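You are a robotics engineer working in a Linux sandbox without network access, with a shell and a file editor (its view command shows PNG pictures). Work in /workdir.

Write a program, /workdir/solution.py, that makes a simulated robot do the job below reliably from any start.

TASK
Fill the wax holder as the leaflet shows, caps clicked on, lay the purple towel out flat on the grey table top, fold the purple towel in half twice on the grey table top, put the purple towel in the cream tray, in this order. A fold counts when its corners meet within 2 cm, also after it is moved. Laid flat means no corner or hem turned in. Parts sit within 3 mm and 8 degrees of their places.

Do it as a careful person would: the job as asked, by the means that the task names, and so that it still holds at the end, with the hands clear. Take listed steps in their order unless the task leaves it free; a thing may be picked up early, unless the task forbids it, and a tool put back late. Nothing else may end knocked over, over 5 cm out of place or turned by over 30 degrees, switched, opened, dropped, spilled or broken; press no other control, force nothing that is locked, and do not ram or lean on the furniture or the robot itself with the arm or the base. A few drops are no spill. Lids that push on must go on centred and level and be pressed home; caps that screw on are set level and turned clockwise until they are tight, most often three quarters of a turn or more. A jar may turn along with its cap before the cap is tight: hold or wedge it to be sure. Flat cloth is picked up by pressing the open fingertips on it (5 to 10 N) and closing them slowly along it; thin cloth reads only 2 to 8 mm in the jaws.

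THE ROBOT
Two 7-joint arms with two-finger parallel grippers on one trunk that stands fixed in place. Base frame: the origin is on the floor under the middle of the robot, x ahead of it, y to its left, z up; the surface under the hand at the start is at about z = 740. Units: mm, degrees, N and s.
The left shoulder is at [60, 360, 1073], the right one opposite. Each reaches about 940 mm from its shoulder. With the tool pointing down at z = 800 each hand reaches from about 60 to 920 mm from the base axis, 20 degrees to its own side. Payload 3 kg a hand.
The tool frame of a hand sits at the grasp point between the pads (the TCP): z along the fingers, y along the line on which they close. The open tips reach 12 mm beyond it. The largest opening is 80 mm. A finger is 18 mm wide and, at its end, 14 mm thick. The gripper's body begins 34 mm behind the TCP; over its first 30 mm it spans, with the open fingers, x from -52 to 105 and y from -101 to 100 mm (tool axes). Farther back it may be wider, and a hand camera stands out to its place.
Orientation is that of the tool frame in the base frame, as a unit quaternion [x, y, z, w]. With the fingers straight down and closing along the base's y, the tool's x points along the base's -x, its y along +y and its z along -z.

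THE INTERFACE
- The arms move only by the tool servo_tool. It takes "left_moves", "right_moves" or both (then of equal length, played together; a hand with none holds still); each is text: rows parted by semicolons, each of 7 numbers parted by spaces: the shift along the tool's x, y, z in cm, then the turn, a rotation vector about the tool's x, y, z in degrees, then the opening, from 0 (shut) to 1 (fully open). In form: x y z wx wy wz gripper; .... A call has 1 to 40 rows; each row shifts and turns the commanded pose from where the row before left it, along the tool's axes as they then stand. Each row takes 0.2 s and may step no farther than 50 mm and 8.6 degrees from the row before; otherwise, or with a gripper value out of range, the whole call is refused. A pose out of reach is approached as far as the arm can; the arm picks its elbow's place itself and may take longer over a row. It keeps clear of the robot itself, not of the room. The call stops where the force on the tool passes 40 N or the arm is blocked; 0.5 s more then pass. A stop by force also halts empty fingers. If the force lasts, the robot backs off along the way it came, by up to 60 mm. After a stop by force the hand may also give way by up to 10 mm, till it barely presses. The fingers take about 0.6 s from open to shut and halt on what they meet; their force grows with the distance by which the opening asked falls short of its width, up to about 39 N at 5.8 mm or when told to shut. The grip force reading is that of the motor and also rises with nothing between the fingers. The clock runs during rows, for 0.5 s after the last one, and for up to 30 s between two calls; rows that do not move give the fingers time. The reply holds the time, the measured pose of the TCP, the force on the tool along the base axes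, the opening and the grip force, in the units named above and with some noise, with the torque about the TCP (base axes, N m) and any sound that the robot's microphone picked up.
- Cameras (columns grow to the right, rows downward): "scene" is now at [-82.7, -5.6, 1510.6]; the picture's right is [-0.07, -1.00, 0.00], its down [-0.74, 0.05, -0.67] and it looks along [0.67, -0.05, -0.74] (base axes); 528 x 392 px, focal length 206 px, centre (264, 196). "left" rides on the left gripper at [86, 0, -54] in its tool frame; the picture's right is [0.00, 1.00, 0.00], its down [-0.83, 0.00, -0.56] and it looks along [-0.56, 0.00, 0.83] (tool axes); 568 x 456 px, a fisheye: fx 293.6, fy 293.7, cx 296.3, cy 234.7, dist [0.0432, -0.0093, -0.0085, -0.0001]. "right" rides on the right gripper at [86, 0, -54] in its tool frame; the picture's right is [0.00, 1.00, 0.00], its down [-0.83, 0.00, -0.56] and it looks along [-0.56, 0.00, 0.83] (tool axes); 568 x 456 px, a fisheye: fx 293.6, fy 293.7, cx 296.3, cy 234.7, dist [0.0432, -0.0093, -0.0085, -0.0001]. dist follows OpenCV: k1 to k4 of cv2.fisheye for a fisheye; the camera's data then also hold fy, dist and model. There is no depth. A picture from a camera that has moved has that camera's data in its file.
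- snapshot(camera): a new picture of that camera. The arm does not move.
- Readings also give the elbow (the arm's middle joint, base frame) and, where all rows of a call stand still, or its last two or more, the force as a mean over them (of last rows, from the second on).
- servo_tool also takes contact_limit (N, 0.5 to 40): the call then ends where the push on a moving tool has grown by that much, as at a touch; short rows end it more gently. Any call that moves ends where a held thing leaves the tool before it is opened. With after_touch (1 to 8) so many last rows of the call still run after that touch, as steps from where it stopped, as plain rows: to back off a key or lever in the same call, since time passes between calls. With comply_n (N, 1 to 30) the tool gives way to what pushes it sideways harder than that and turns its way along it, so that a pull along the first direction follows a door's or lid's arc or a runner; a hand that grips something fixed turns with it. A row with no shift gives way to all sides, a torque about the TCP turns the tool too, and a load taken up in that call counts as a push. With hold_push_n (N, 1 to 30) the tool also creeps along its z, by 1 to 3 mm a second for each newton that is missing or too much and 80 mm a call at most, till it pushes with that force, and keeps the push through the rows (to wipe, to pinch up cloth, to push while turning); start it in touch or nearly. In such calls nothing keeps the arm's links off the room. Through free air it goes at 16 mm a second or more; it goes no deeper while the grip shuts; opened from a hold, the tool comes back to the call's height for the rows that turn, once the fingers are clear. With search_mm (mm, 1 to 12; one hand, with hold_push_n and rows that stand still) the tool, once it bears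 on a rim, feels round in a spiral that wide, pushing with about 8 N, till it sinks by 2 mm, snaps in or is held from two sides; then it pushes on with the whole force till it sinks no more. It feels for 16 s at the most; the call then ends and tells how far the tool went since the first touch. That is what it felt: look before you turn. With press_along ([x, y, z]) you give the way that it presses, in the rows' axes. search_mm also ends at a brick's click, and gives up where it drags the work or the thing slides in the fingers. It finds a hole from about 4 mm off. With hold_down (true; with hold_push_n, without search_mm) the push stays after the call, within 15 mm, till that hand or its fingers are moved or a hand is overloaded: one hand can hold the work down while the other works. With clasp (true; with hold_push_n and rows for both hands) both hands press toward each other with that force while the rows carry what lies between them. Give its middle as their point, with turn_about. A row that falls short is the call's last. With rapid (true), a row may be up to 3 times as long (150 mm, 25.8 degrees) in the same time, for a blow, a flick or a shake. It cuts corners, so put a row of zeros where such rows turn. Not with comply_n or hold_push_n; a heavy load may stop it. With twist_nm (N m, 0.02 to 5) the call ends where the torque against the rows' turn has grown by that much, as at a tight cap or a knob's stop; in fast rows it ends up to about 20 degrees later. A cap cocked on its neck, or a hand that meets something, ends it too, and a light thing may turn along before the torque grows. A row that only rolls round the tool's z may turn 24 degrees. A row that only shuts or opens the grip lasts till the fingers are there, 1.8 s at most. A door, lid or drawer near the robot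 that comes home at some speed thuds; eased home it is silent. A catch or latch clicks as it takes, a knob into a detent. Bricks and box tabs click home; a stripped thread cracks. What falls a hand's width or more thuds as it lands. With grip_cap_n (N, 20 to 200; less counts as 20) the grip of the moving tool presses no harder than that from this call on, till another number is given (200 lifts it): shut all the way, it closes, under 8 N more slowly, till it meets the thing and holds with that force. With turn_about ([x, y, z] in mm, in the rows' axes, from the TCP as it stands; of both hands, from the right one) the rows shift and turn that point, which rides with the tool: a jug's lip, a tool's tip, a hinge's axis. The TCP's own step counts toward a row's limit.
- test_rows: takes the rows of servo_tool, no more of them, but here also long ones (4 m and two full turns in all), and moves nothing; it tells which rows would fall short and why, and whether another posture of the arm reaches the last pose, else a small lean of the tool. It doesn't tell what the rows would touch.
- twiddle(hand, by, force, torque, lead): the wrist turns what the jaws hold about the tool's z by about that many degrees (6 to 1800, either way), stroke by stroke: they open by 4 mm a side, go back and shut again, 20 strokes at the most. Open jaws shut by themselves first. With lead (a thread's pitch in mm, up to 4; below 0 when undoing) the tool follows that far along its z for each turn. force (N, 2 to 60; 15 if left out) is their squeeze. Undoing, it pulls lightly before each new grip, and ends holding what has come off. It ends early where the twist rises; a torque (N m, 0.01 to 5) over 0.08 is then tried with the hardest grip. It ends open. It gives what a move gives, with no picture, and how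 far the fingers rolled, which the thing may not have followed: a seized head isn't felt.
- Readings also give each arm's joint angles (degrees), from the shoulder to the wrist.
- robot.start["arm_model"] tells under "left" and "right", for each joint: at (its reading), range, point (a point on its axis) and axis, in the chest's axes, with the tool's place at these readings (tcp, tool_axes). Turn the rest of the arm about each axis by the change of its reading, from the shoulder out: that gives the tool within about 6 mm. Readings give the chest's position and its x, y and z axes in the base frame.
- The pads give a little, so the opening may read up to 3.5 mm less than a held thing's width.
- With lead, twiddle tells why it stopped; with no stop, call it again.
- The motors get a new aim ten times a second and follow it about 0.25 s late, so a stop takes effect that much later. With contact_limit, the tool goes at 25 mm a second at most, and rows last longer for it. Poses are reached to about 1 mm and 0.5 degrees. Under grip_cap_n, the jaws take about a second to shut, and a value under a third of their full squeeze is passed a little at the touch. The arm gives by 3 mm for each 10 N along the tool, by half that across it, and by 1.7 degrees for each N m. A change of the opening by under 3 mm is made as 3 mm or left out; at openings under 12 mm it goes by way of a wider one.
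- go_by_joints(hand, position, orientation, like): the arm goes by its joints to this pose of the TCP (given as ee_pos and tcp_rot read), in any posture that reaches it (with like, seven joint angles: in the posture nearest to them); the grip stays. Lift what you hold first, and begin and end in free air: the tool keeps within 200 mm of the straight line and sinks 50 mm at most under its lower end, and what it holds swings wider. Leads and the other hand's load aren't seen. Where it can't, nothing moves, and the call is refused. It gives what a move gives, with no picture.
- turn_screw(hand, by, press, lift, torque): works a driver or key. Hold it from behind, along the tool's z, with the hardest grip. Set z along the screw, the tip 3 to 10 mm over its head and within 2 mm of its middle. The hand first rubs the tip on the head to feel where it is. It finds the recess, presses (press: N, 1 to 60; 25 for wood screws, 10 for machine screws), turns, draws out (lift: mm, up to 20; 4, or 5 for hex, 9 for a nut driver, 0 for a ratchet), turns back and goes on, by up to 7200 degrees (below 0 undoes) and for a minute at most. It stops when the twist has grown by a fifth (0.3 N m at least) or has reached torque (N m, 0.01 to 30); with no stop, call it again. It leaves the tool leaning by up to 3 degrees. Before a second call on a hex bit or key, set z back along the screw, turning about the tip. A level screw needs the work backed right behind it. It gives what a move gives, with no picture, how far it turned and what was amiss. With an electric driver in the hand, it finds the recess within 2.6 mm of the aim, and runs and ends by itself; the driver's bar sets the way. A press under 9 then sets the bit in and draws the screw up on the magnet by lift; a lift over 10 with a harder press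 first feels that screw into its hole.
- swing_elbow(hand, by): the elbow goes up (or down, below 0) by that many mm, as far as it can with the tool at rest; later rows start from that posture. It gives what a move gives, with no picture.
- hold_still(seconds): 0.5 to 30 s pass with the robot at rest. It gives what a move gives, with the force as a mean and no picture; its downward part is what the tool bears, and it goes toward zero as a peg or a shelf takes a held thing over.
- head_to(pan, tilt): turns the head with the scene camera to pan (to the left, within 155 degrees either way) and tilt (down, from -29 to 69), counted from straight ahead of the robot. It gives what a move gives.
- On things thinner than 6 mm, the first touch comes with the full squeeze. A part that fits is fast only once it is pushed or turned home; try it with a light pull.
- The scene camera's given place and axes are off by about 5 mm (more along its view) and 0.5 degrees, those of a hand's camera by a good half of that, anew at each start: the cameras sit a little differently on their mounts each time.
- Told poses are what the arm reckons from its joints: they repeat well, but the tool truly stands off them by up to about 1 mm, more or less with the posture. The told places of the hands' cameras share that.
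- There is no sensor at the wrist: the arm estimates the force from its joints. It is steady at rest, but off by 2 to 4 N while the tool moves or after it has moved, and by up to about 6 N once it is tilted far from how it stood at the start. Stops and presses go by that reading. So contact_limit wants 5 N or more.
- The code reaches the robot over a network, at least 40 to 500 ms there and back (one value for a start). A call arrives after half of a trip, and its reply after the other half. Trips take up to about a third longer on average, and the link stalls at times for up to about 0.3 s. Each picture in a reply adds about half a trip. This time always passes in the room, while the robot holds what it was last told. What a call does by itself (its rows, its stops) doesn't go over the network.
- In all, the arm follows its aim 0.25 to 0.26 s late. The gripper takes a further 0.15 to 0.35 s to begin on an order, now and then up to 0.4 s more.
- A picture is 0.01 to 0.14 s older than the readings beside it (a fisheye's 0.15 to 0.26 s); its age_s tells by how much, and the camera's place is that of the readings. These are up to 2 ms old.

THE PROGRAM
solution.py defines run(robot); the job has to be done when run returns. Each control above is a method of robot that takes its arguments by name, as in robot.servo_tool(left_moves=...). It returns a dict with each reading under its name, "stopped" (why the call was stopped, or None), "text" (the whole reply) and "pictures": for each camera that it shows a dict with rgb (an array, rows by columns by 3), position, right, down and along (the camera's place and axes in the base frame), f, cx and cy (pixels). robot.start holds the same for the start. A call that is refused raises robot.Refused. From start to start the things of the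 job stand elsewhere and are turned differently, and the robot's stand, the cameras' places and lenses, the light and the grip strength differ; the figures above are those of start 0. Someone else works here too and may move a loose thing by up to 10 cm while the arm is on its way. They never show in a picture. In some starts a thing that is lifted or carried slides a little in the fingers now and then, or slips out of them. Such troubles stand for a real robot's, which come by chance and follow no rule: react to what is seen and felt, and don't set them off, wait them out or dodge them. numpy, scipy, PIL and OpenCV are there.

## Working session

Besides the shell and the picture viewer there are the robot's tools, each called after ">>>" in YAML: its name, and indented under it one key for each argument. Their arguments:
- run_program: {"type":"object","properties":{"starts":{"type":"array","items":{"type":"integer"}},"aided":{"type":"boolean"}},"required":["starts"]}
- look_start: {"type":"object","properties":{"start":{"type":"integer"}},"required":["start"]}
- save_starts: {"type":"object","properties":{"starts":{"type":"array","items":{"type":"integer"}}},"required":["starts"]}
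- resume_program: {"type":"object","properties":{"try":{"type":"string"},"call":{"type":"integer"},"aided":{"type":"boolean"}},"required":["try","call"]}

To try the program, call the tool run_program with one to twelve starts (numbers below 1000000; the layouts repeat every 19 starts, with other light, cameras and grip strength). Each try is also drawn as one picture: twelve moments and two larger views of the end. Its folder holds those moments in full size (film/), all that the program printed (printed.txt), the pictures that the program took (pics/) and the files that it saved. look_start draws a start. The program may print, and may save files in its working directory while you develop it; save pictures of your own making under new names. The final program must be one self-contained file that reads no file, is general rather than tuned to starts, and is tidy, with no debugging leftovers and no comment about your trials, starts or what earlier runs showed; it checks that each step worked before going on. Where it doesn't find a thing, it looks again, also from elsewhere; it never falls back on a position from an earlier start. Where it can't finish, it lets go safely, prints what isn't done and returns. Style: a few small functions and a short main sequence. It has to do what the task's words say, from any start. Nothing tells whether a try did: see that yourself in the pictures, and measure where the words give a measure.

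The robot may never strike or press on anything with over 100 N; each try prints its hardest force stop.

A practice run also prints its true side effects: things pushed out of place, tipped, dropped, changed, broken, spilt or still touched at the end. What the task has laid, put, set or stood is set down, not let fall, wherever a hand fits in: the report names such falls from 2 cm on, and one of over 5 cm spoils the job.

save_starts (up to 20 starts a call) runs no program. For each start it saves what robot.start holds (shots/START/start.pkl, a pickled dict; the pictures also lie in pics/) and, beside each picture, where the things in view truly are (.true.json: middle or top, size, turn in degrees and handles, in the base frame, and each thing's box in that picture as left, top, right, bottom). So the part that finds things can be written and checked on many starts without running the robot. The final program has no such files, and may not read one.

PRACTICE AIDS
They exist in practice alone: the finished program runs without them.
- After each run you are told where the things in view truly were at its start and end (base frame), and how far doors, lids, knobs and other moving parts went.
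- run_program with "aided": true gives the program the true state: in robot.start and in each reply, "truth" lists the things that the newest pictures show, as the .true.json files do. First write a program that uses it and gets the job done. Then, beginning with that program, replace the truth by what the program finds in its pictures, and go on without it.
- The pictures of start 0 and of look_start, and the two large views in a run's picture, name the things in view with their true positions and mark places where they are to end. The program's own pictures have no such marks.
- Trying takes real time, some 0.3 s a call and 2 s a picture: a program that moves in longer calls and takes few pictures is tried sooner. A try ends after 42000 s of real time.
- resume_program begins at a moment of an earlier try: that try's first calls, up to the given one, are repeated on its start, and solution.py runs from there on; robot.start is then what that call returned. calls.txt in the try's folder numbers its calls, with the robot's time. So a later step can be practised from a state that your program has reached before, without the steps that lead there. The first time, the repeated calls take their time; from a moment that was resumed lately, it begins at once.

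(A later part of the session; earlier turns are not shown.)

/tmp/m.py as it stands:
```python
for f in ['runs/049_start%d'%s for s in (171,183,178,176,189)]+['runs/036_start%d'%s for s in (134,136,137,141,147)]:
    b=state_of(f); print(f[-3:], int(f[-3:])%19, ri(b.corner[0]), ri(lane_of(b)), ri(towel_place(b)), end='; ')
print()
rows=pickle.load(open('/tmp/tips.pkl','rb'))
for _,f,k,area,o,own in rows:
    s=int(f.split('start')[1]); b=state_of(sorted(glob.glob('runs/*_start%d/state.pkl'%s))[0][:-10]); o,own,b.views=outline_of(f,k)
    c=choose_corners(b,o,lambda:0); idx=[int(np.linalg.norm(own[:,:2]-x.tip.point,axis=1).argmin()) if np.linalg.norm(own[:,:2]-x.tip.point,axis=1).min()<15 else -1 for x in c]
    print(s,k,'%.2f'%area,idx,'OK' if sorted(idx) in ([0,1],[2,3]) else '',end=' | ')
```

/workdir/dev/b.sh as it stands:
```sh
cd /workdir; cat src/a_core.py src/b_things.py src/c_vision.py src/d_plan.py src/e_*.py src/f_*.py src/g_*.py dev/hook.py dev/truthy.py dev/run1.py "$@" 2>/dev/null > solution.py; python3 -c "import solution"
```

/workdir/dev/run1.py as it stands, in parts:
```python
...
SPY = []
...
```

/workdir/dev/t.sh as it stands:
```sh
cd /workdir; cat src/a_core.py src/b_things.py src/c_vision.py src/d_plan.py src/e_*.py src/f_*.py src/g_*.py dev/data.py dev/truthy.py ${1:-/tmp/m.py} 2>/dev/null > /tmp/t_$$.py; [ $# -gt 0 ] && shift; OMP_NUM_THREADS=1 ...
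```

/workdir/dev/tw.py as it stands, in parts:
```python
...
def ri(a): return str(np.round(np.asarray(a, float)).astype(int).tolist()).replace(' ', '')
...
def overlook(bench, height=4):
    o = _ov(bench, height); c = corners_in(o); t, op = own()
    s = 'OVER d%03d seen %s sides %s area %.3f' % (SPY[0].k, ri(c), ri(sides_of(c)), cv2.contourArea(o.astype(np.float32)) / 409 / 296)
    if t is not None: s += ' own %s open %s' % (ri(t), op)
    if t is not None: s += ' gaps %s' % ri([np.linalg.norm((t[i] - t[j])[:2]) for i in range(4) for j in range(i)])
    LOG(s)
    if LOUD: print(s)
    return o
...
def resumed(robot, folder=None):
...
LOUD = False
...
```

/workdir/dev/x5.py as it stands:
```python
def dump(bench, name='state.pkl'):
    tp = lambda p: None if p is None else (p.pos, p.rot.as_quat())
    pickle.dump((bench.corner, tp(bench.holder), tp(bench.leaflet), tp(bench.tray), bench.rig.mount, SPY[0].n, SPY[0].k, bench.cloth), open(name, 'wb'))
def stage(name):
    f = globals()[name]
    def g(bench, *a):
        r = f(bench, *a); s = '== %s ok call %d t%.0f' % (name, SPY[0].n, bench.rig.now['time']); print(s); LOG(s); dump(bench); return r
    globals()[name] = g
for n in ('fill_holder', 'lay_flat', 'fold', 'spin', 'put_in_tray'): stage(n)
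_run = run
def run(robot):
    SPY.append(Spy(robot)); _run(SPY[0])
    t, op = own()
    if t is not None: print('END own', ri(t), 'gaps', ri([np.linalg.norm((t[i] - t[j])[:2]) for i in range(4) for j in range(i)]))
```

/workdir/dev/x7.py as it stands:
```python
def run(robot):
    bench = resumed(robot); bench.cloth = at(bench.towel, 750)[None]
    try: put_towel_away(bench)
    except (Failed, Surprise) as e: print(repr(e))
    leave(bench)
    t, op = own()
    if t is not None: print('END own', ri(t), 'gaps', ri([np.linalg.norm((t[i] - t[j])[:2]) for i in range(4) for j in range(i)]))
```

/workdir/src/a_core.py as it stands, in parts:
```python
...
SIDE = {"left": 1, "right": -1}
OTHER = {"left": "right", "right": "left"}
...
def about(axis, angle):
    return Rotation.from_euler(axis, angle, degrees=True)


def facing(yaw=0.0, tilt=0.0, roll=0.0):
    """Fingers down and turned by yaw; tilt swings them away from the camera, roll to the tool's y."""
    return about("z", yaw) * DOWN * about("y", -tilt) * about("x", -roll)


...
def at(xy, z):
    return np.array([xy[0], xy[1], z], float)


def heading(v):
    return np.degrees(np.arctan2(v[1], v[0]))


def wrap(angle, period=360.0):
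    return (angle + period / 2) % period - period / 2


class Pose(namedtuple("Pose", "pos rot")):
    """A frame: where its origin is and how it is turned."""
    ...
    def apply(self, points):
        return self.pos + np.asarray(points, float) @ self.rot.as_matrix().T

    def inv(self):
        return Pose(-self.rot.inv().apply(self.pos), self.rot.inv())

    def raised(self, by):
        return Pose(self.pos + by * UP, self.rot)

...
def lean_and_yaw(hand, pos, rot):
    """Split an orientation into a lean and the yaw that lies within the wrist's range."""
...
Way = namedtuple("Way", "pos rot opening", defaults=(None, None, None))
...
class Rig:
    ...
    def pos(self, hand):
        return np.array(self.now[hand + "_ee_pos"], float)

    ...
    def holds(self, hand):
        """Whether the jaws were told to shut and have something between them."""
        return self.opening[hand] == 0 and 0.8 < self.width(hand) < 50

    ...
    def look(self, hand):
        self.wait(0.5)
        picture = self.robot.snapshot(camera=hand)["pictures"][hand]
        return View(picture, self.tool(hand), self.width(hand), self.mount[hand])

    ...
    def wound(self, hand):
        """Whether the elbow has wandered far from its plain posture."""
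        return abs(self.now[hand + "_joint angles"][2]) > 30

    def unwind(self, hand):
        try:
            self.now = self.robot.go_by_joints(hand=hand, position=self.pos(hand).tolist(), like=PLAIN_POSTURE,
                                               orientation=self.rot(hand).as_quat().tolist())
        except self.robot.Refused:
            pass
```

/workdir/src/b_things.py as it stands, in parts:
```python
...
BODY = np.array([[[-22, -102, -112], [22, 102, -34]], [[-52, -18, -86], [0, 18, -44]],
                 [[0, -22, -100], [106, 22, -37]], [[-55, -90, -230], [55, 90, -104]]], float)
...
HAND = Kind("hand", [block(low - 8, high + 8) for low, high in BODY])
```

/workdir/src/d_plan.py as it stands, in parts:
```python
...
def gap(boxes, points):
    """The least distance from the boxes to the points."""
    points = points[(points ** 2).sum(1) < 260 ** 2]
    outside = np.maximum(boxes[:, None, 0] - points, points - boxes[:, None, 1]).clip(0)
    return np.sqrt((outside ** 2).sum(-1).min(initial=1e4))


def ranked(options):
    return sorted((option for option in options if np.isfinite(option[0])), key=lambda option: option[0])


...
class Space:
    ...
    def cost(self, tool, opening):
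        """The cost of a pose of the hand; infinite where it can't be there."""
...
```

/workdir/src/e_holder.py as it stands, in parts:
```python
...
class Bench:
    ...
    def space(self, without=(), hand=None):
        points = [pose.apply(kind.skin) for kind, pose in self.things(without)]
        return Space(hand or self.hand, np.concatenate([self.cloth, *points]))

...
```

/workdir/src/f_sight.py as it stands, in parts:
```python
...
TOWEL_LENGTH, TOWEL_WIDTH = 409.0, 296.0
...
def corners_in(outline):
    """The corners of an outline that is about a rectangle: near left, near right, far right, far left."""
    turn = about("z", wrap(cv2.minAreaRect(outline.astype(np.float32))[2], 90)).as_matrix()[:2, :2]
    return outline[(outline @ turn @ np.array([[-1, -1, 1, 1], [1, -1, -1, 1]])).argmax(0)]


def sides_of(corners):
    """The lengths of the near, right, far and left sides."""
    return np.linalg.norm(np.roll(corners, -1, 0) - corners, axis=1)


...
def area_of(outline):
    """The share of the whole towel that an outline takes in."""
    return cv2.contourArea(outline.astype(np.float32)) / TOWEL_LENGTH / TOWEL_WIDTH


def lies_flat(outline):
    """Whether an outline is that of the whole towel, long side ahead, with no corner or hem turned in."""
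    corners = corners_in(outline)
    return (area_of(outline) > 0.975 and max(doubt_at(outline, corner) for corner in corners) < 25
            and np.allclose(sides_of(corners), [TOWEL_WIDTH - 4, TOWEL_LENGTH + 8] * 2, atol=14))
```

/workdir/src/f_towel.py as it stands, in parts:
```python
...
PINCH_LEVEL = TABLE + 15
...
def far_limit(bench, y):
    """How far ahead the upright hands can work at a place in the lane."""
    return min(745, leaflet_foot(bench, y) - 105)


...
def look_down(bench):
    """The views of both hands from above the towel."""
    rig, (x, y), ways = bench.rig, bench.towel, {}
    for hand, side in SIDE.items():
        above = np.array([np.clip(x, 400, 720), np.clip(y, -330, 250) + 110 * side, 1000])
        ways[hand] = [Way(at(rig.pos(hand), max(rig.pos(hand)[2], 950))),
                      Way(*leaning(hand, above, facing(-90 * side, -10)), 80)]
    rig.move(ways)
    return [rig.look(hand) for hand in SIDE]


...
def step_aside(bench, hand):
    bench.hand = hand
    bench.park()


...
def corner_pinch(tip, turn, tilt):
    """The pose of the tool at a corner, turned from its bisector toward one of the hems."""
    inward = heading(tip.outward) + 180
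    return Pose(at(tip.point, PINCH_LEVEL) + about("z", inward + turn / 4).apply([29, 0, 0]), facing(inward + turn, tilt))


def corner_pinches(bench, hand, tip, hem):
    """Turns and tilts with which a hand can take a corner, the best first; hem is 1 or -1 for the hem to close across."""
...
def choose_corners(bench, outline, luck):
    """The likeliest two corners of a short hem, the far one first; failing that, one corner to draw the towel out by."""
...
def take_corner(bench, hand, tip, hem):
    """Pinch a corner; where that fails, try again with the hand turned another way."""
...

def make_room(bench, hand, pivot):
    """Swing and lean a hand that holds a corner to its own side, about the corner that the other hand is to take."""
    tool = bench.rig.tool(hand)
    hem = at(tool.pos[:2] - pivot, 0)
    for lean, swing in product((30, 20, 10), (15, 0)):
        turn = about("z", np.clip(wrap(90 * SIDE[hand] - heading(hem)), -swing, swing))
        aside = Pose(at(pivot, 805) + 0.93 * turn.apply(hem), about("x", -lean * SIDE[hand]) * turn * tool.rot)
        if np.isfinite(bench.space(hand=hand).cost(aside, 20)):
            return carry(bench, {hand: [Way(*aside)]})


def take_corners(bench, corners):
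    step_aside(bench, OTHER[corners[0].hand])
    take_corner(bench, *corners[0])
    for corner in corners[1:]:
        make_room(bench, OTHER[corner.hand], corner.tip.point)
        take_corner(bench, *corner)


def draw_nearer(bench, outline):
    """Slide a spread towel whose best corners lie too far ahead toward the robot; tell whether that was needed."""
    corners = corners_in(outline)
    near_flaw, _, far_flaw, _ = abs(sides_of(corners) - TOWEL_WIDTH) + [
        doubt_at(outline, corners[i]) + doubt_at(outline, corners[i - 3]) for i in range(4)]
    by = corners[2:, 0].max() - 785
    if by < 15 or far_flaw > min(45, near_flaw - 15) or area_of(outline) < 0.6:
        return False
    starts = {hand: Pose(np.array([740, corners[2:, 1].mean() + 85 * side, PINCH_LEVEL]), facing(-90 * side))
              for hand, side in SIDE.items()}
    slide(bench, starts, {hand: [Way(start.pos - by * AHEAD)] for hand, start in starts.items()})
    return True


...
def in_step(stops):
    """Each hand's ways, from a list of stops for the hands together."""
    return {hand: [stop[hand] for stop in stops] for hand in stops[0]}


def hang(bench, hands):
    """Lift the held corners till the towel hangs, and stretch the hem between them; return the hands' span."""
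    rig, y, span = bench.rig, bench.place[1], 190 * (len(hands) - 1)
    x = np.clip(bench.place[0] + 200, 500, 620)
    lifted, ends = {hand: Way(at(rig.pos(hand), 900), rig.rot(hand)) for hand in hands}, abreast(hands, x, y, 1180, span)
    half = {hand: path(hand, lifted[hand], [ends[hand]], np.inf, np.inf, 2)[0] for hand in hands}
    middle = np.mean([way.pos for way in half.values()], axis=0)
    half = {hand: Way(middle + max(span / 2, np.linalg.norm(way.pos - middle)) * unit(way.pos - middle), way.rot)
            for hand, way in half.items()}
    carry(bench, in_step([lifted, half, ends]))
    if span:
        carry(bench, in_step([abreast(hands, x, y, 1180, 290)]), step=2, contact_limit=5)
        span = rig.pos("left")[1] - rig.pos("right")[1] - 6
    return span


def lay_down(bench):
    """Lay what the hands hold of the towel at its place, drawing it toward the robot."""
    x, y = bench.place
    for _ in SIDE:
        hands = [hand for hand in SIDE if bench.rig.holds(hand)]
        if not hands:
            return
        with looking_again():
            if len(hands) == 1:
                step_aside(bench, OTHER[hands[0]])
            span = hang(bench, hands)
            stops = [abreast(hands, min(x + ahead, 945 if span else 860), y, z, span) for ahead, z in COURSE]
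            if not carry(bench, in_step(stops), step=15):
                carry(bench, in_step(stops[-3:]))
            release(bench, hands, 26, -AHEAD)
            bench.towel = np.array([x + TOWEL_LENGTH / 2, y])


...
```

View /workdir/runs/053_start183/film.png

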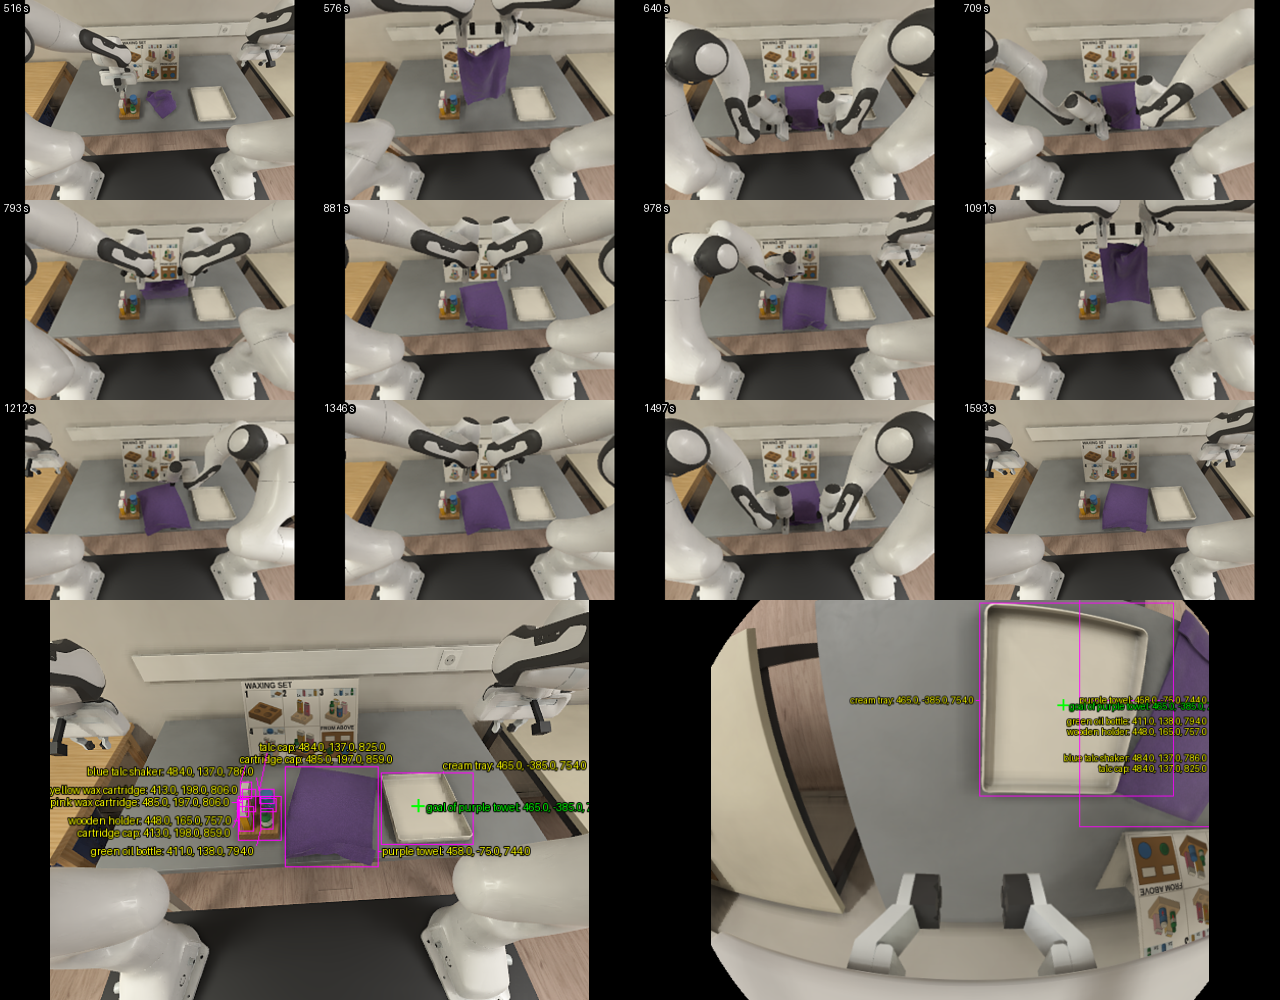

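```bash
cd /workdir && cat dev/show.py; sh dev/t.sh dev/show.py runs/053_start183 5 6 21 22 25 26; grep -n "" runs/053_start183/log.txt | sed -n '/d018/,/d022/p' | cut -c1-230
```

```text
D = load_run(sys.argv[1])
ims=[]
for k in sys.argv[2:]:
    d=D[int(k)-1]
    v = views_of([d], d[6])[0]
    t=[t for t in d[2] if 'towel' in t['name']]
    im = draw(v, []).copy()[::-1,::-1].copy()
    if t:
      for p in v.project(np.array(t[0]['own_corners'],float)): cv2.circle(im, tuple(np.round(p).astype(int).tolist()), 4, (255,255,0), 1)
    im=im[::-1,::-1].copy(); cv2.putText(im,k+d[0][0],(5,450),0,0.6,(255,255,0),1)
    ims.append(im)
sheet(ims)
193:   # look d018
194:   # OVER d018 seen [[319,95],[289,-188],[640,-246],[673,44]] sides [285,355,292,358] area 0.910 own [[641,-248,743],[675,45,743],[320,98,743],[350,-178,751]] open 0.9 gaps [295,472,359,299,394,278]
195:   # lies_flat 0.0s False
196:   # draw_nearer 0.0s False
197:   # choose_corners 0.5s [('left', '12', '[673,44]', '38', -1), ('right', '10', '[640,-246]', '-53', 1)]
198:138 servo_tool {} | r n17 [479.8,-519.6,1059.6] F[0.7,-0.8,0.7] w80.0/0.0 j[-139,30,123,137,-28,64,1] t813.1 []
199:139 go_by_joints {'hand': 'right', 'position': [479.8, -519.6, 1059.6], 'like': [0, 0, 0, 130, 0, 55, 0], 'orientation': [-0.0009999970000135001, 0.9999970000135001, 0.0009999970000135001, 0.0019999940000270003]} t818.3 []
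200:140 test_rows {} tNone ['every row is in reach']
201:141 servo_tool {} | l n21 [648.0,31.1,840.7] F[2.5,0.6,1.5] w52.1/0.0 j[32,35,-3,112,-22,16,-137] t823.6 []
202:142 hold_still {'seconds': 0.5} t824.8 []
203:143 snapshot {'camera': 'left'} tNone 
204:   # look d019
205:144 servo_tool {} | l n3 [648.8,29.5,785.1] F[0.4,-1.1,1.3] w52.1/0.1 j[33,42,-5,109,-24,12,-134] t826.7 []
206:145 servo_tool {'contact_limit': 10} | l n7 [649.1,30.1,757.9] F[0.1,0.6,6.9] w51.8/0.1 j[33,46,-6,107,-24,10,-132] t828.8 []
207:146 servo_tool {'hold_push_n': 7} | l n4 [649.3,29.7,757.9] F[1.1,1.0,6.8] w51.8/0.1 j[34,46,-6,107,-24,10,-132] t830.4 []
208:147 servo_tool {'hold_push_n': 7} | l n1 [649.4,28.6,757.9] F[1.2,-1.4,7.3] w4.7/32.4 j[33,46,-6,107,-24,9,-132] t832.1 []
209:148 servo_tool {} | l n2 [648.6,31.5,772.8] F[1.4,-1.8,0.4] w4.3/31.9 j[33,44,-5,108,-24,11,-133] t833.3 []
210:149 servo_tool {} | l n1 [648.6,31.2,772.8] F[1.4,-1.5,0.4] w4.3/32.1 j[33,44,-5,108,-24,11,-133] t834.2 []
211:   # pinch 16.5s True
212:150 servo_tool {} | l n5 [640.3,12.4,805.5] F[3.0,-0.1,0.7] w4.3/31.6 j[-1,48,28,115,-23,-9,-141] t836.1 []
213:151 test_rows {} tNone ['every row is in reach']
214:152 servo_tool {} | r n19 [626.6,-220.3,838.2] F[1.4,1.0,1.0] w52.1/0.1 j[6,27,7,120,-6,34,-65] t841.1 []
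215:153 hold_still {'seconds': 0.5} t842.4 []
216:154 snapshot {'camera': 'right'} tNone 
217:   # look d020
218:155 servo_tool {} | r n3 [631.8,-204.6,785.6] F[0.3,-1.7,1.7] w52.1/0.0 j[8,34,7,117,-8,29,-65] t844.2 []
219:156 servo_tool {'contact_limit': 10} | r n7 [631.5,-205.2,756.3] F[0.6,-3.0,6.7] w52.1/0.3 j[8,38,6,116,-9,26,-64] t846.4 []
220:157 servo_tool {'hold_push_n': 7} | r n4 [631.6,-205.2,756.1] F[0.3,-3.1,7.2] w52.1/1.1 j[8,38,6,116,-9,27,-65] t848.0 []
221:158 servo_tool {'hold_push_n': 7} | r n1 [631.6,-205.3,756.0] F[0.5,-1.8,7.9] w4.3/32.2 j[8,38,6,116,-9,26,-65] t850.4 []
222:159 servo_tool {} | r n3 [630.2,-205.3,775.7] F[1.2,0.6,-0.3] w4.3/31.8 j[8,36,7,117,-8,28,-65] t851.8 []
223:160 servo_tool {} | r n1 [630.2,-205.3,775.5] F[1.0,0.5,-0.3] w4.3/32.1 j[8,36,7,117,-8,28,-65] t852.7 []
224:   # pinch 23.7s True
225:   # take_corners 72.6s None
226:161 servo_tool {} | l n25 [499.2,36.6,1179.5] F[2.0,-0.6,0.7] w4.3/32.0 j[-13,-5,48,106,4,77,-57] | r n25 [500.1,-153.7,1180.1] F[1.3,0.6,1.2] w4.3/32.1 j[9,-14,15,118,4,76,-68] t858.6 []
227:162 servo_tool {'contact_limit': 5} | l n26 [499.0,54.7,1180.0] F[2.7,-3.7,0.1] w4.3/31.6 j[-14,-8,46,109,6,76,-60] | r n26 [500.7,-172.6,1180.6] F[1.7,4.8,2.1] w4.3/31.7 j[8,-15,13,119,4,76,-70] t861.9 ["stopped in row 13 (le
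228:   # hang 30.7s 221.3
229:163 servo_tool {} | l n40 [489.9,52.2,957.9] F[1.9,-3.2,1.3] w4.3/31.7 j[-13,8,49,130,-9,45,-47] | r n40 [490.7,-172.0,958.5] F[-0.7,0.5,-0.5] w4.3/32.0 j[8,-4,15,141,1,42,-67] t870.6 []
230:164 servo_tool {} | l n18 [334.2,51.3,770.0] F[3.2,-1.8,2.9] w4.3/32.3 j[12,24,27,148,-44,14,-10] | r n18 [335.2,-170.2,768.7] F[1.3,0.1,2.5] w4.3/32.6 j[26,15,2,164,-24,2,-38] t875.0 []
231:   # REL d020 [('[334,51,770]', 4.3), ('[335,-170,769]', 4.3)]
232:165 servo_tool {} | l n11 [279.8,52.1,853.9] F[2.0,-0.6,0.2] w26.4/0.1 j[-7,-2,63,160,7,21,-41] | r n11 [279.7,-170.6,853.4] F[-0.4,0.0,0.1] w26.4/0.0 j[-5,-14,48,166,32,39,-77] t878.0 []
233:166 servo_tool {} | l n10 [500.0,49.7,1000.5] F[1.5,-0.4,0.8] w80.0/0.0 j[-12,10,51,120,-18,61,-41] | r n10 [500.4,-170.0,999.8] F[0.9,-1.2,0.9] w79.7/0.0 j[-22,-6,48,134,-6,54,-61] t881.0 []
234:167 hold_still {'seconds': 0.5} t882.3 []
235:168 snapshot {'camera': 'left'} tNone 
236:   # look d021
237:169 hold_still {'seconds': 0.5} t883.8 []
238:170 snapshot {'camera': 'right'} tNone 
239:   # look d022
```

View /workdir/dev/a.png

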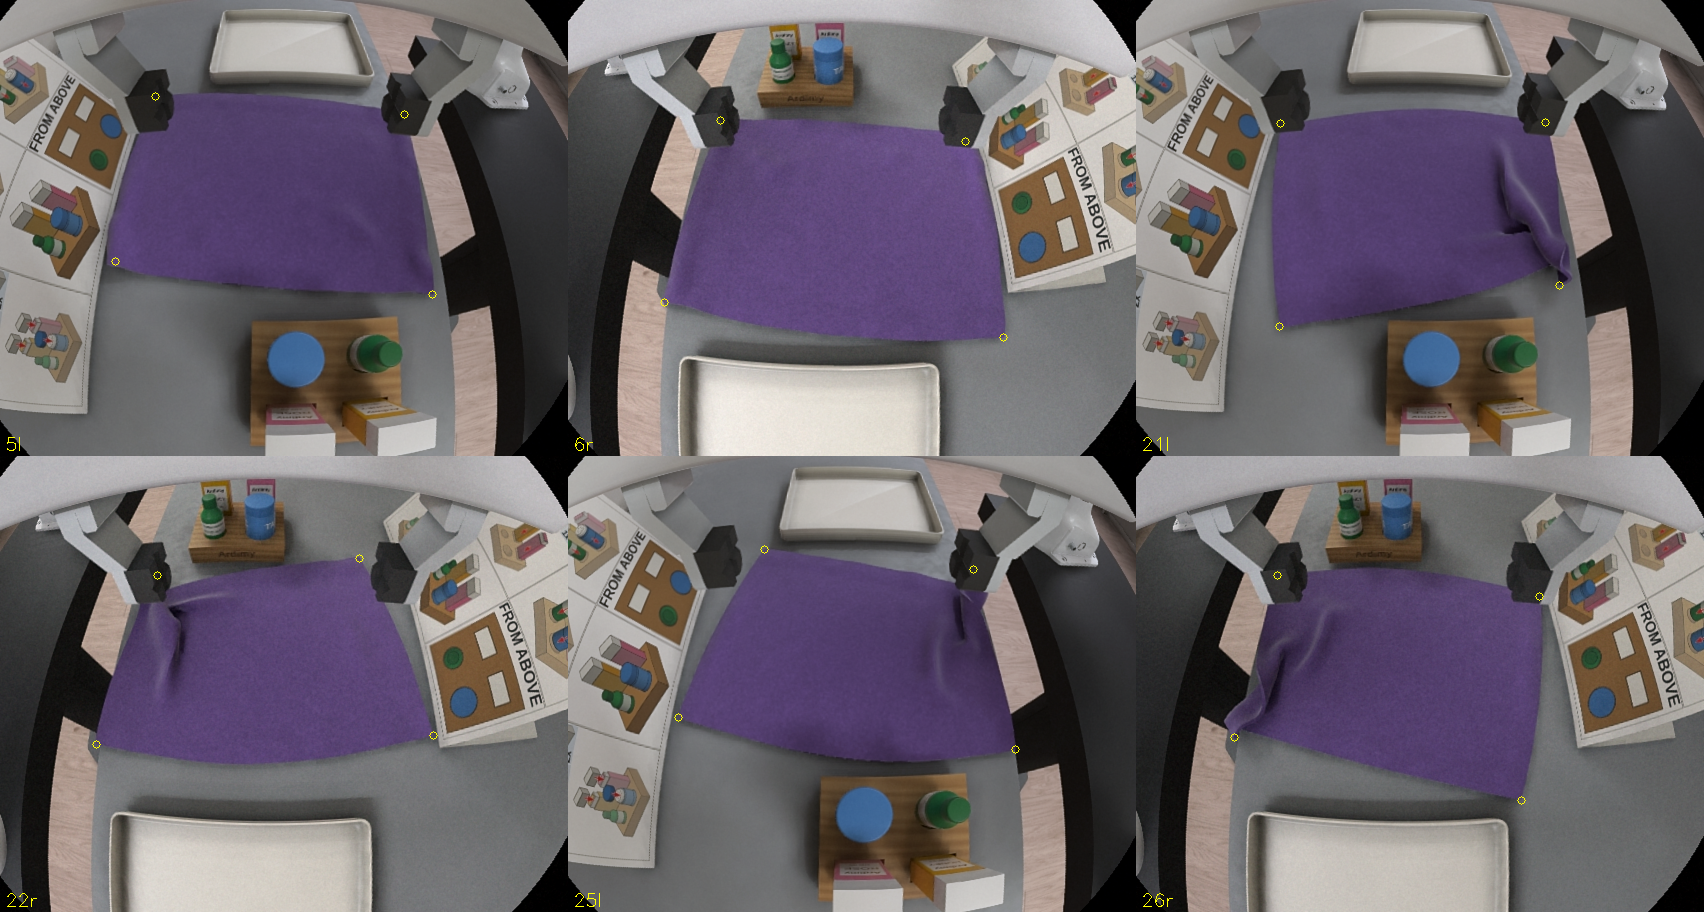

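```bash
cd /workdir && ls runs/053_start183/film; cat > dev/x8.py <<'EOF'
def scene(bench):
    bench.rig.robot.snapshot(camera='scene')
_c2 = carry
def carry(bench, ways, **k):
    r = _c2(bench, ways, **k)
    for h in SIDE:
        if bench.rig.holds(h): bench.rig.look(h)
    return r
_p2 = pinch
def pinch(bench, tools, *a):
    r = _p2(bench, tools, *a)
    for h, t in tools.items():
        ly = lean_and_yaw(h, *t); print('pinch', h, ri(t.pos), 'yaw', round(ly[1]), 'lean', ri(np.degrees(ly[0])), 'd', SPY[0].k + 1); bench.rig.look(h)
    return r
def run(robot):
    bench = resumed(robot, '049_start183'); bench.towel = np.array([490, -60.]); LOUD = True
    o = overlook(bench)
    take_corners(bench, choose_corners(bench, o, lambda: 0))
    lay_down(bench)
    o = overlook(bench); print(ri(sides_of(corners_in(o))), area_of(o))
EOF
sh dev/b.sh dev/tw.py dev/x5.py dev/x8.py; grep -n "^13[5-9] " runs/053_start183/log.txt | cut -c1-100; sed -n '410,416p' runs/053_start183/calls.txt | cut -c1-150
```

```text
00_516s.png
01_576s.png
02_640s.png
03_709s.png
04_793s.png
05_881s.png
06_978s.png
07_1091s.png
08_1212s.png
09_1346s.png
10_1497s.png
11_1593s.png
189:135 snapshot {'camera': 'left'} tNone 
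191:136 hold_still {'seconds': 0.5} t807.2 []
192:137 snapshot {'camera': 'right'} tNone 
198:138 servo_tool {} | r n17 [479.8,-519.6,1059.6] F[0.7,-0.8,0.7] w80.0/0.0 j[-139,30,123,137,-28,
199:139 go_by_joints {'hand': 'right', 'position': [479.8, -519.6, 1059.6], 'like': [0, 0, 0, 130, 0
410 805.6 s hold_still
411 805.9 s snapshot
412 807.2 s hold_still
413 807.5 s snapshot
414 813.1 s servo_tool
415 818.3 s go_by_joints
416 818.6 s test_rows
```

>>> resume_program:
  try: "053_start183"
  call: 413
  aided: true

```text
start 183: the program ran to its end; ended at 908 s after 56 calls; force stops 0; side effects: none; picture: runs/054_start183/film.png
truly, at the start (base frame, mm): wooden holder middle [448.0, 165.0, 757.0], turned -1.0 degrees; yellow wax cartridge middle [567.0, 313.0, 800.0], turned -175.0 degrees; pink wax cartridge middle [760.0, 365.0, 800.0], turned -33.0 degrees; green oil bottle middle [639.0, 441.0, 788.0], turned -133.0 degrees; blue talc shaker middle [692.0, 276.0, 780.0], turned -173.0 degrees; cartridge cap middle [809.0, 297.0, 753.0], turned 166.0 degrees; cartridge cap middle [625.0, 125.0, 753.0], turned -76.0 degrees; talc cap middle [446.0, 298.0, 748.0], turned 98.0 degrees; purple towel middle [500.0, -66.0, 769.0], its own corners [[436.0, -130.0, 743.0], [536.0, -70.0, 744.0], [603.0, 44.0, 754.0], [366.0, -45.0, 743.0]], 27% lying open; grey table top top [660.0, -50.0, 740.0], turned -90.0 degrees; cream tray inside top [465.0, -385.0, 744.0], turned -90.0 degrees; waxing leaflet middle [808.0, 13.0, 873.0], turned -91.0 degrees; cream tray middle [465.0, -385.0, 754.0], turned -90.0 degrees
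truly, at the end (base frame, mm): wooden holder middle [448.0, 165.0, 757.0], turned -1.0 degrees; yellow wax cartridge middle [413.0, 198.0, 806.0], turned 179.0 degrees; pink wax cartridge middle [485.0, 197.0, 806.0], turned 179.0 degrees; green oil bottle middle [411.0, 138.0, 794.0], turned 175.0 degrees; blue talc shaker middle [484.0, 137.0, 786.0], turned -108.0 degrees; cartridge cap middle [413.0, 198.0, 859.0], turned 179.0 degrees; cartridge cap middle [485.0, 197.0, 859.0], turned 179.0 degrees; talc cap middle [484.0, 137.0, 825.0], turned 123.0 degrees; purple towel middle [471.0, -49.0, 745.0], its own corners [[283.0, -191.0, 747.0], [313.0, 70.0, 755.0], [625.0, 128.0, 747.0], [698.0, -160.0, 749.0]], 87% lying open; grey table top top [660.0, -50.0, 740.0], turned -90.0 degrees; cream tray inside top [465.0, -385.0, 744.0], turned -90.0 degrees; cream tray middle [465.0, -385.0, 754.0], turned -90.0 degrees; waxing leaflet middle [808.0, 13.0, 873.0], turned -91.0 degrees
pinch left [648,31,755] yaw -186 lean [-2,-20,0] d 4
pinch right [632,-203,755] yaw 88 lean [0,0,0] d 7
[250,418,294,337] 0.8798622460402707
```

```bash
cd /workdir && grep -n "" runs/053_start183/log.txt | sed -n '/d010 seen/,/d014/p' | cut -c1-260 | grep -v "hold_still\|snapshot\|test_rows"
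```

```text
102:   # OVER d010 seen [[303,82],[288,-193],[698,-215],[701,75]] sides [275,411,290,398] area 0.974 own [[699,-217,743],[691,77,743],[303,84,744],[288,-193,744]] open 0.96 gaps [294,497,388,412,485,277]
103:   # lies_flat 0.0s False
104:   # draw_nearer 0.0s False
105:   # choose_corners 0.4s [('left', '9', '[303,82]', '137', 1), ('right', '19', '[287,-192]', '-150', -1)]
106:72 servo_tool {} | r n17 [480.3,-519.5,1060.5] F[0.0,0.3,0.0] w80.0/0.1 j[-30,-16,8,138,3,58,-23] t680.8 []
107:73 go_by_joints {'hand': 'right', 'position': [480.3, -519.5, 1060.5], 'like': [0, 0, 0, 130, 0, 55, 0], 'orientation': [0.0009999990000015002, 0.9999990000015001, 0.0009999990000015002, 0.0]} t682.4 []
109:75 servo_tool {} | l n12 [318.8,58.7,840.0] F[1.6,0.0,0.6] w52.1/0.0 j[-35,26,75,152,-52,32,-2] t685.9 []
112:   # look d011
113:78 servo_tool {} | l n3 [321.3,58.3,785.3] F[1.5,-0.4,0.4] w52.1/0.1 j[-18,31,54,149,-67,27,7] t689.1 []
114:79 servo_tool {'contact_limit': 10} | l n7 [322.1,58.7,756.4] F[2.4,0.7,5.0] w51.8/0.1 j[-12,36,47,146,-75,26,12] t691.3 []
115:80 servo_tool {'hold_push_n': 7} | l n4 [322.2,58.6,756.1] F[1.6,1.5,7.2] w51.8/0.0 j[-12,36,47,146,-75,26,12] t692.8 []
116:81 servo_tool {'hold_push_n': 7} | l n1 [321.7,58.2,756.2] F[2.7,-1.6,7.5] w6.5/13.4 j[-12,36,47,146,-74,26,12] t698.6 []
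117:82 servo_tool {} | l n3 [321.4,59.4,775.3] F[2.8,-0.5,-0.4] w4.0/32.0 j[-15,32,51,148,-69,27,8] t699.9 []
118:83 servo_tool {} | l n1 [321.3,59.3,775.3] F[2.8,-0.5,-0.2] w4.0/32.1 j[-15,32,51,148,-69,27,8] t700.9 []
119:   # pinch 22.9s True
120:84 servo_tool {} | l n5 [287.3,43.8,805.3] F[3.2,-1.2,-0.3] w3.7/31.8 j[-31,44,55,148,-127,7,57] t702.7 []
122:86 servo_tool {} | r n20 [309.4,-172.0,839.7] F[1.3,-0.3,1.8] w52.1/0.1 j[23,-5,16,166,-10,27,-27] t707.9 []
125:   # look d012
126:89 servo_tool {} | r n3 [305.5,-174.9,785.3] F[-0.5,-1.7,1.2] w52.1/0.0 j[21,8,12,164,-34,17,-15] t711.0 []
127:90 servo_tool {'contact_limit': 10} | r n7 [306.6,-174.9,757.1] F[-0.1,-2.5,3.8] w52.1/0.1 j[26,16,5,161,-45,13,-6] t713.4 ["stopped in row 7 (right hand): the force on the tool changed by as much as was asked; the commanded pose now lies on the row's line
128:91 servo_tool {'hold_push_n': 7} | r n4 [306.7,-174.9,756.6] F[0.0,-2.8,7.2] w51.8/0.0 j[26,16,5,161,-46,13,-5] t715.0 []
129:92 servo_tool {'hold_push_n': 7} | r n1 [306.9,-174.5,756.6] F[1.9,-1.2,6.9] w4.3/31.6 j[25,16,5,161,-45,13,-6] t718.0 []
130:93 servo_tool {} | r n3 [305.7,-176.5,774.7] F[0.1,-1.7,2.0] w4.3/31.9 j[22,11,9,164,-38,15,-11] t719.3 []
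131:94 servo_tool {} | r n1 [305.8,-176.3,774.6] F[0.1,-1.6,2.0] w4.3/31.9 j[22,11,9,164,-39,15,-11] t720.3 []
132:   # pinch 24.1s True
133:   # take_corners 73.5s None
134:95 servo_tool {} | l n27 [337.1,42.4,966.1] F[2.6,-0.1,-0.1] w3.7/32.3 j[-16,10,55,129,-161,-33,118] | r n27 [354.8,-170.3,970.4] F[-0.2,1.9,0.3] w4.3/32.4 j[25,-24,11,158,-2,50,-47] t723.5 ['left hand out of reach, approached as far as the arm can: row 12
135:96 servo_tool {'contact_limit': 5} | l n40 [338.9,43.3,967.5] F[1.7,0.1,0.8] w3.7/32.0 j[-16,10,54,128,-160,-33,118] | r n40 [358.0,-170.2,974.3] F[2.5,1.7,-0.1] w4.3/31.6 j[25,-24,10,158,-2,51,-48] t724.9 ['left hand out of reach, approached as far as the
136:   # hang 13.7s 207.5
137:97 servo_tool {} | l n40 [344.6,42.7,968.8] F[3.3,-1.4,-0.2] w3.7/32.0 j[-16,10,54,128,-161,-32,118] | r n40 [370.7,-170.1,981.5] F[1.9,2.5,-0.5] w4.3/32.0 j[24,-23,10,155,-2,52,-49] t725.9 ['left hand out of reach, approached as far as the arm can: row 1 
138:98 servo_tool {} | l n14 [345.9,42.8,966.2] F[2.2,-1.1,-0.3] w3.7/31.5 j[-13,10,52,127,-163,-33,120] | r n14 [373.3,-169.7,965.7] F[0.6,1.0,-0.3] w4.3/31.9 j[24,-20,9,156,-2,48,-50] t726.8 ['left hand out of reach, approached as far as the arm can: row 1 (
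139:   # REL d012 [('[346,43,966]', 3.7), ('[373,-170,966]', 4.3)]
140:99 servo_tool {} | l n11 [332.9,43.3,972.9] F[3.5,-0.9,0.2] w25.7/0.0 j[-19,8,59,129,-161,-33,119] | r n11 [359.9,-170.1,976.5] F[1.4,-0.6,0.6] w26.4/0.0 j[25,-24,10,158,-1,50,-50] t728.4 ['left hand out of reach, approached as far as the arm can: row 4 (r
141:100 servo_tool {} | l n6 [334.5,43.3,972.0] F[2.5,-0.3,0.5] w80.0/0.1 j[-19,8,58,129,-161,-33,119] | r n6 [388.2,-169.5,981.5] F[1.7,-1.3,0.2] w80.0/0.1 j[24,-20,9,153,-3,51,-52] t730.2 ['left hand out of reach, approached as far as the arm can: row 2 (row
144:   # look d013
147:   # look d014
```

```bash
cd /workdir && python3 - <<'EOF'
p='src/f_sight.py'; s=open(p).read()
s=s.replace("np.allclose(sides_of(corners), [TOWEL_WIDTH - 4, TOWEL_LENGTH + 8] * 2, atol=14))","np.allclose(sides_of(corners), [TOWEL_WIDTH - 2, TOWEL_LENGTH + 3] * 2, atol=17))")
open(p,'w').write(s)
p='src/a_core.py'; s=open(p).read()
s=s.replace('''    def unwind(self, hand):''','''    def flipped(self, hand):
        """Whether the wrist has turned over, which leaves it little room to bend."""
        return abs(self.now[hand + "_joint angles"][4]) > 100

    def unwind(self, hand):''')
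s=s.replace('''return abs(self.now[hand + "_joint angles"][2]) > 30''','''return abs(self.now[hand + "_joint angles"][2]) > 30 or self.flipped(hand)''')
open(p,'w').write(s)
p='src/f_towel.py'; s=open(p).read()
old=s[s.index('def make_room('):s.index('def draw_nearer(')]
new='''def make_room(bench, corner):
    """Swing and lean the hand that holds one corner aside, as far as the other hand needs for the next."""
    hand, pivot, options = OTHER[corner.hand], corner.tip.point, []
    tool, needed = bench.rig.tool(hand), corner_pinch(corner.tip, *corner_pinches(bench, *corner)[0][1:])
    hem = at(tool.pos[:2] - pivot, 0)
    for lean, swing in product((0, 10, 20, 30), (0, 15)):
        turn = about("z", np.clip(wrap(90 * SIDE[hand] - heading(hem)), -swing, swing))
        aside = Pose(at(pivot, 805) + 0.93 * turn.apply(hem), about("x", -lean * SIDE[hand]) * turn * tool.rot)
        room = min(gap(BODY, needed.raised(by).inv().apply(aside.apply(HAND.skin))) for by in (0, 80, 160))
        options.append((bench.space(hand=hand).cost(aside, 20) + (lean + swing) / 2 - 3 * min(room, 40), aside))
    for _, aside in ranked(options)[:1]:
        carry(bench, {hand: [Way(*aside)]})


def take_corners(bench, corners):
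    step_aside(bench, OTHER[corners[0].hand])
    take_corner(bench, *corners[0])
    for corner in corners[1:]:
        make_room(bench, corner)
        take_corner(bench, *corner)


'''
s=s.replace(old,new)
s=s.replace('''    by = corners[2:, 0].max() - 785
''','''    y = corners[2:, 1].mean()
    by = corners[2:, 0].max() - far_limit(bench, y) - 35
''')
s=s.replace('''Pose(np.array([740, corners[2:, 1].mean() + 85 * side, PINCH_LEVEL]), facing(-90 * side))''','''Pose(np.array([far_limit(bench, y) - 5, y + 85 * side, PINCH_LEVEL]), facing(-90 * side))''')
s=s.replace('''    for hand, side in SIDE.items():
        above =''','''    for hand, side in SIDE.items():
        if rig.flipped(hand):
            step_aside(bench, hand)
        above =''')
s=s.replace('''    carry(bench, in_step([lifted, half, ends]))
    if span:
''','''    if carry(bench, in_step([lifted, half, ends])) and span:
''')
s=s.replace('''            if not carry(bench, in_step(stops), step=15):
                carry(bench, in_step(stops[-3:]))
''','''            if not (carry(bench, in_step(stops), step=15) or carry(bench, in_step(stops[-3:]))):
                carry(bench, {hand: [Way(at(bench.rig.pos(hand), 790))] for hand in hands})
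''')
open(p,'w').write(s)
EOF
sh dev/b.sh dev/tw.py dev/x5.py dev/x7.py
```

```text
(no output)
```

>>> resume_program:
  try: "053_start183"
  call: 413
  aided: true

```text
start 183: the program ran to its end; ended at 1082 s after 138 calls; force stops 0; side effects: none; picture: runs/055_start183/film.png
truly, at the start (base frame, mm): wooden holder middle [448.0, 165.0, 757.0], turned -1.0 degrees; yellow wax cartridge middle [567.0, 313.0, 800.0], turned -175.0 degrees; pink wax cartridge middle [760.0, 365.0, 800.0], turned -33.0 degrees; green oil bottle middle [639.0, 441.0, 788.0], turned -133.0 degrees; blue talc shaker middle [692.0, 276.0, 780.0], turned -173.0 degrees; cartridge cap middle [809.0, 297.0, 753.0], turned 166.0 degrees; cartridge cap middle [625.0, 125.0, 753.0], turned -76.0 degrees; talc cap middle [446.0, 298.0, 748.0], turned 98.0 degrees; purple towel middle [500.0, -66.0, 769.0], its own corners [[436.0, -130.0, 743.0], [536.0, -70.0, 744.0], [603.0, 44.0, 754.0], [366.0, -45.0, 743.0]], 27% lying open; grey table top top [660.0, -50.0, 740.0], turned -90.0 degrees; cream tray inside top [465.0, -385.0, 744.0], turned -90.0 degrees; waxing leaflet middle [808.0, 13.0, 873.0], turned -91.0 degrees; cream tray middle [465.0, -385.0, 754.0], turned -90.0 degrees
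truly, at the end (base frame, mm): wooden holder middle [446.0, 166.0, 757.0], turned -1.0 degrees; yellow wax cartridge middle [411.0, 199.0, 806.0], turned 179.0 degrees; pink wax cartridge middle [484.0, 197.0, 806.0], turned 179.0 degrees; green oil bottle middle [410.0, 139.0, 794.0], turned 175.0 degrees; blue talc shaker middle [481.0, 139.0, 786.0], turned -106.0 degrees; cartridge cap middle [411.0, 199.0, 859.0], turned 179.0 degrees; cartridge cap middle [484.0, 197.0, 859.0], turned 179.0 degrees; talc cap middle [481.0, 139.0, 825.0], turned 125.0 degrees; purple towel middle [479.0, -359.0, 756.0], its own corners [[396.0, -287.0, 748.0], [382.0, -291.0, 759.0], [367.0, -306.0, 760.0], [365.0, -309.0, 752.0]], 28% lying open; grey table top top [660.0, -50.0, 740.0], turned -90.0 degrees; cream tray inside top [465.0, -385.0, 744.0], turned -90.0 degrees; cream tray middle [465.0, -385.0, 754.0], turned -90.0 degrees
== lay_flat ok call 48 t906
== fold ok call 72 t945
== spin ok call 83 t972
== fold ok call 107 t1007
== put_in_tray ok call 134 t1074
END own [[396,-287,748],[382,-291,759],[367,-306,760],[365,-309,752]] gaps [15,35,21,38,25,4]
```

```bash
cd /workdir; grep -E "OVER|hem |REL|== |draw_nearer|choose" runs/055_start183/log.txt | cut -c1-260
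```

```text
   # OVER d002 seen [[318,94],[291,-190],[640,-246],[673,44]] sides [285,353,291,359] area 0.908 own [[641,-248,743],[675,45,743],[320,98,743],[350,-178,751]] open 0.9 gaps [295,472,359,299,394,278]
   # REL d002 [('[563,-16,758]', 80.0), ('[563,-186,757]', 80.0)]
   # draw_nearer 16.4s True
   # OVER d004 seen [[318,94],[289,-187],[603,-249],[639,41]] sides [283,320,291,326] area 0.824 own [[604,-249,743],[641,44,743],[320,98,743],[350,-178,751]] open 0.82 gaps [295,448,326,264,366,278]
   # choose_corners 0.4s [('left', '14', '[639,41]', '38', -1), ('right', '9', '[603,-249]', '-53', 1)]
   # REL d006 [('[335,64,770]', 4.3), ('[335,-183,769]', 4.3)]
   # OVER d008 seen [[279,86],[283,-204],[700,-201],[700,93]] sides [290,417,294,421] area 1.034 own [[284,-206,747],[286,88,753],[699,95,746],[698,-203,750]] open 1.0 gaps [294,513,413,414,504,298]
   # == lay_flat ok call 48 t906
   #   hem [[279,86],[283,-204]] own [[284,-206,747],[286,88,753],[699,95,746],[698,-203,750]]
   #   hem [[638,92],[638,-202]] own [[284,-206,747],[286,88,753],[699,95,746],[698,-203,750]]
   #   hem [[627,63],[604,-228]] own [[466,-209,881],[468,85,878],[628,65,746],[601,-231,750]]
   # REL d012 [('[591,22,772]', 2.8), ('[567,-208,772]', 3.1)]
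   # OVER d014 seen [[422,75],[401,-217],[606,-228],[624,61]] sides [292,205,289,202] area 0.512 own [[595,-239,747],[621,53,751],[628,65,746],[609,-230,749]] open 0.53 gaps [293,306,14,17,283,296]
   # == fold ok call 72 t945
   # REL d014 [('[465,-59,760]', 80.0)]
   # OVER d016 seen [[327,37],[323,-165],[612,-156],[607,48]] sides [202,289,204,280] area 0.490 own [[620,35,747],[330,33,750],[323,44,744],[610,49,749]] open 0.5 gaps [290,297,13,17,280,287]
   # == spin ok call 83 t972
   #   hem [[327,37],[323,-165]] own [[620,35,747],[330,33,750],[323,44,744],[610,49,749]]
   #   hem [[577,47],[582,-157]] own [[620,35,747],[330,33,750],[323,44,744],[610,49,749]]
   #   hem [[570,38],[569,-168]] own [[577,23,749],[439,35,870],[431,47,855],[572,39,750]]
   # REL d020 [('[519,12,788]', 10.8), ('[516,-137,787]', 10.2)]
   # OVER d022 seen [[429,44],[427,-161],[564,-171],[559,43]] sides [205,136,214,130] area 0.259 own [[577,23,749],[574,29,759],[561,40,765],[572,39,749]] open 0.27 gaps [7,23,17,17,10,11]
   # == fold ok call 107 t1007
   # REL d025 [('[406,-351,780]', 7.8)]
   # == put_in_tray ok call 134 t1074
```

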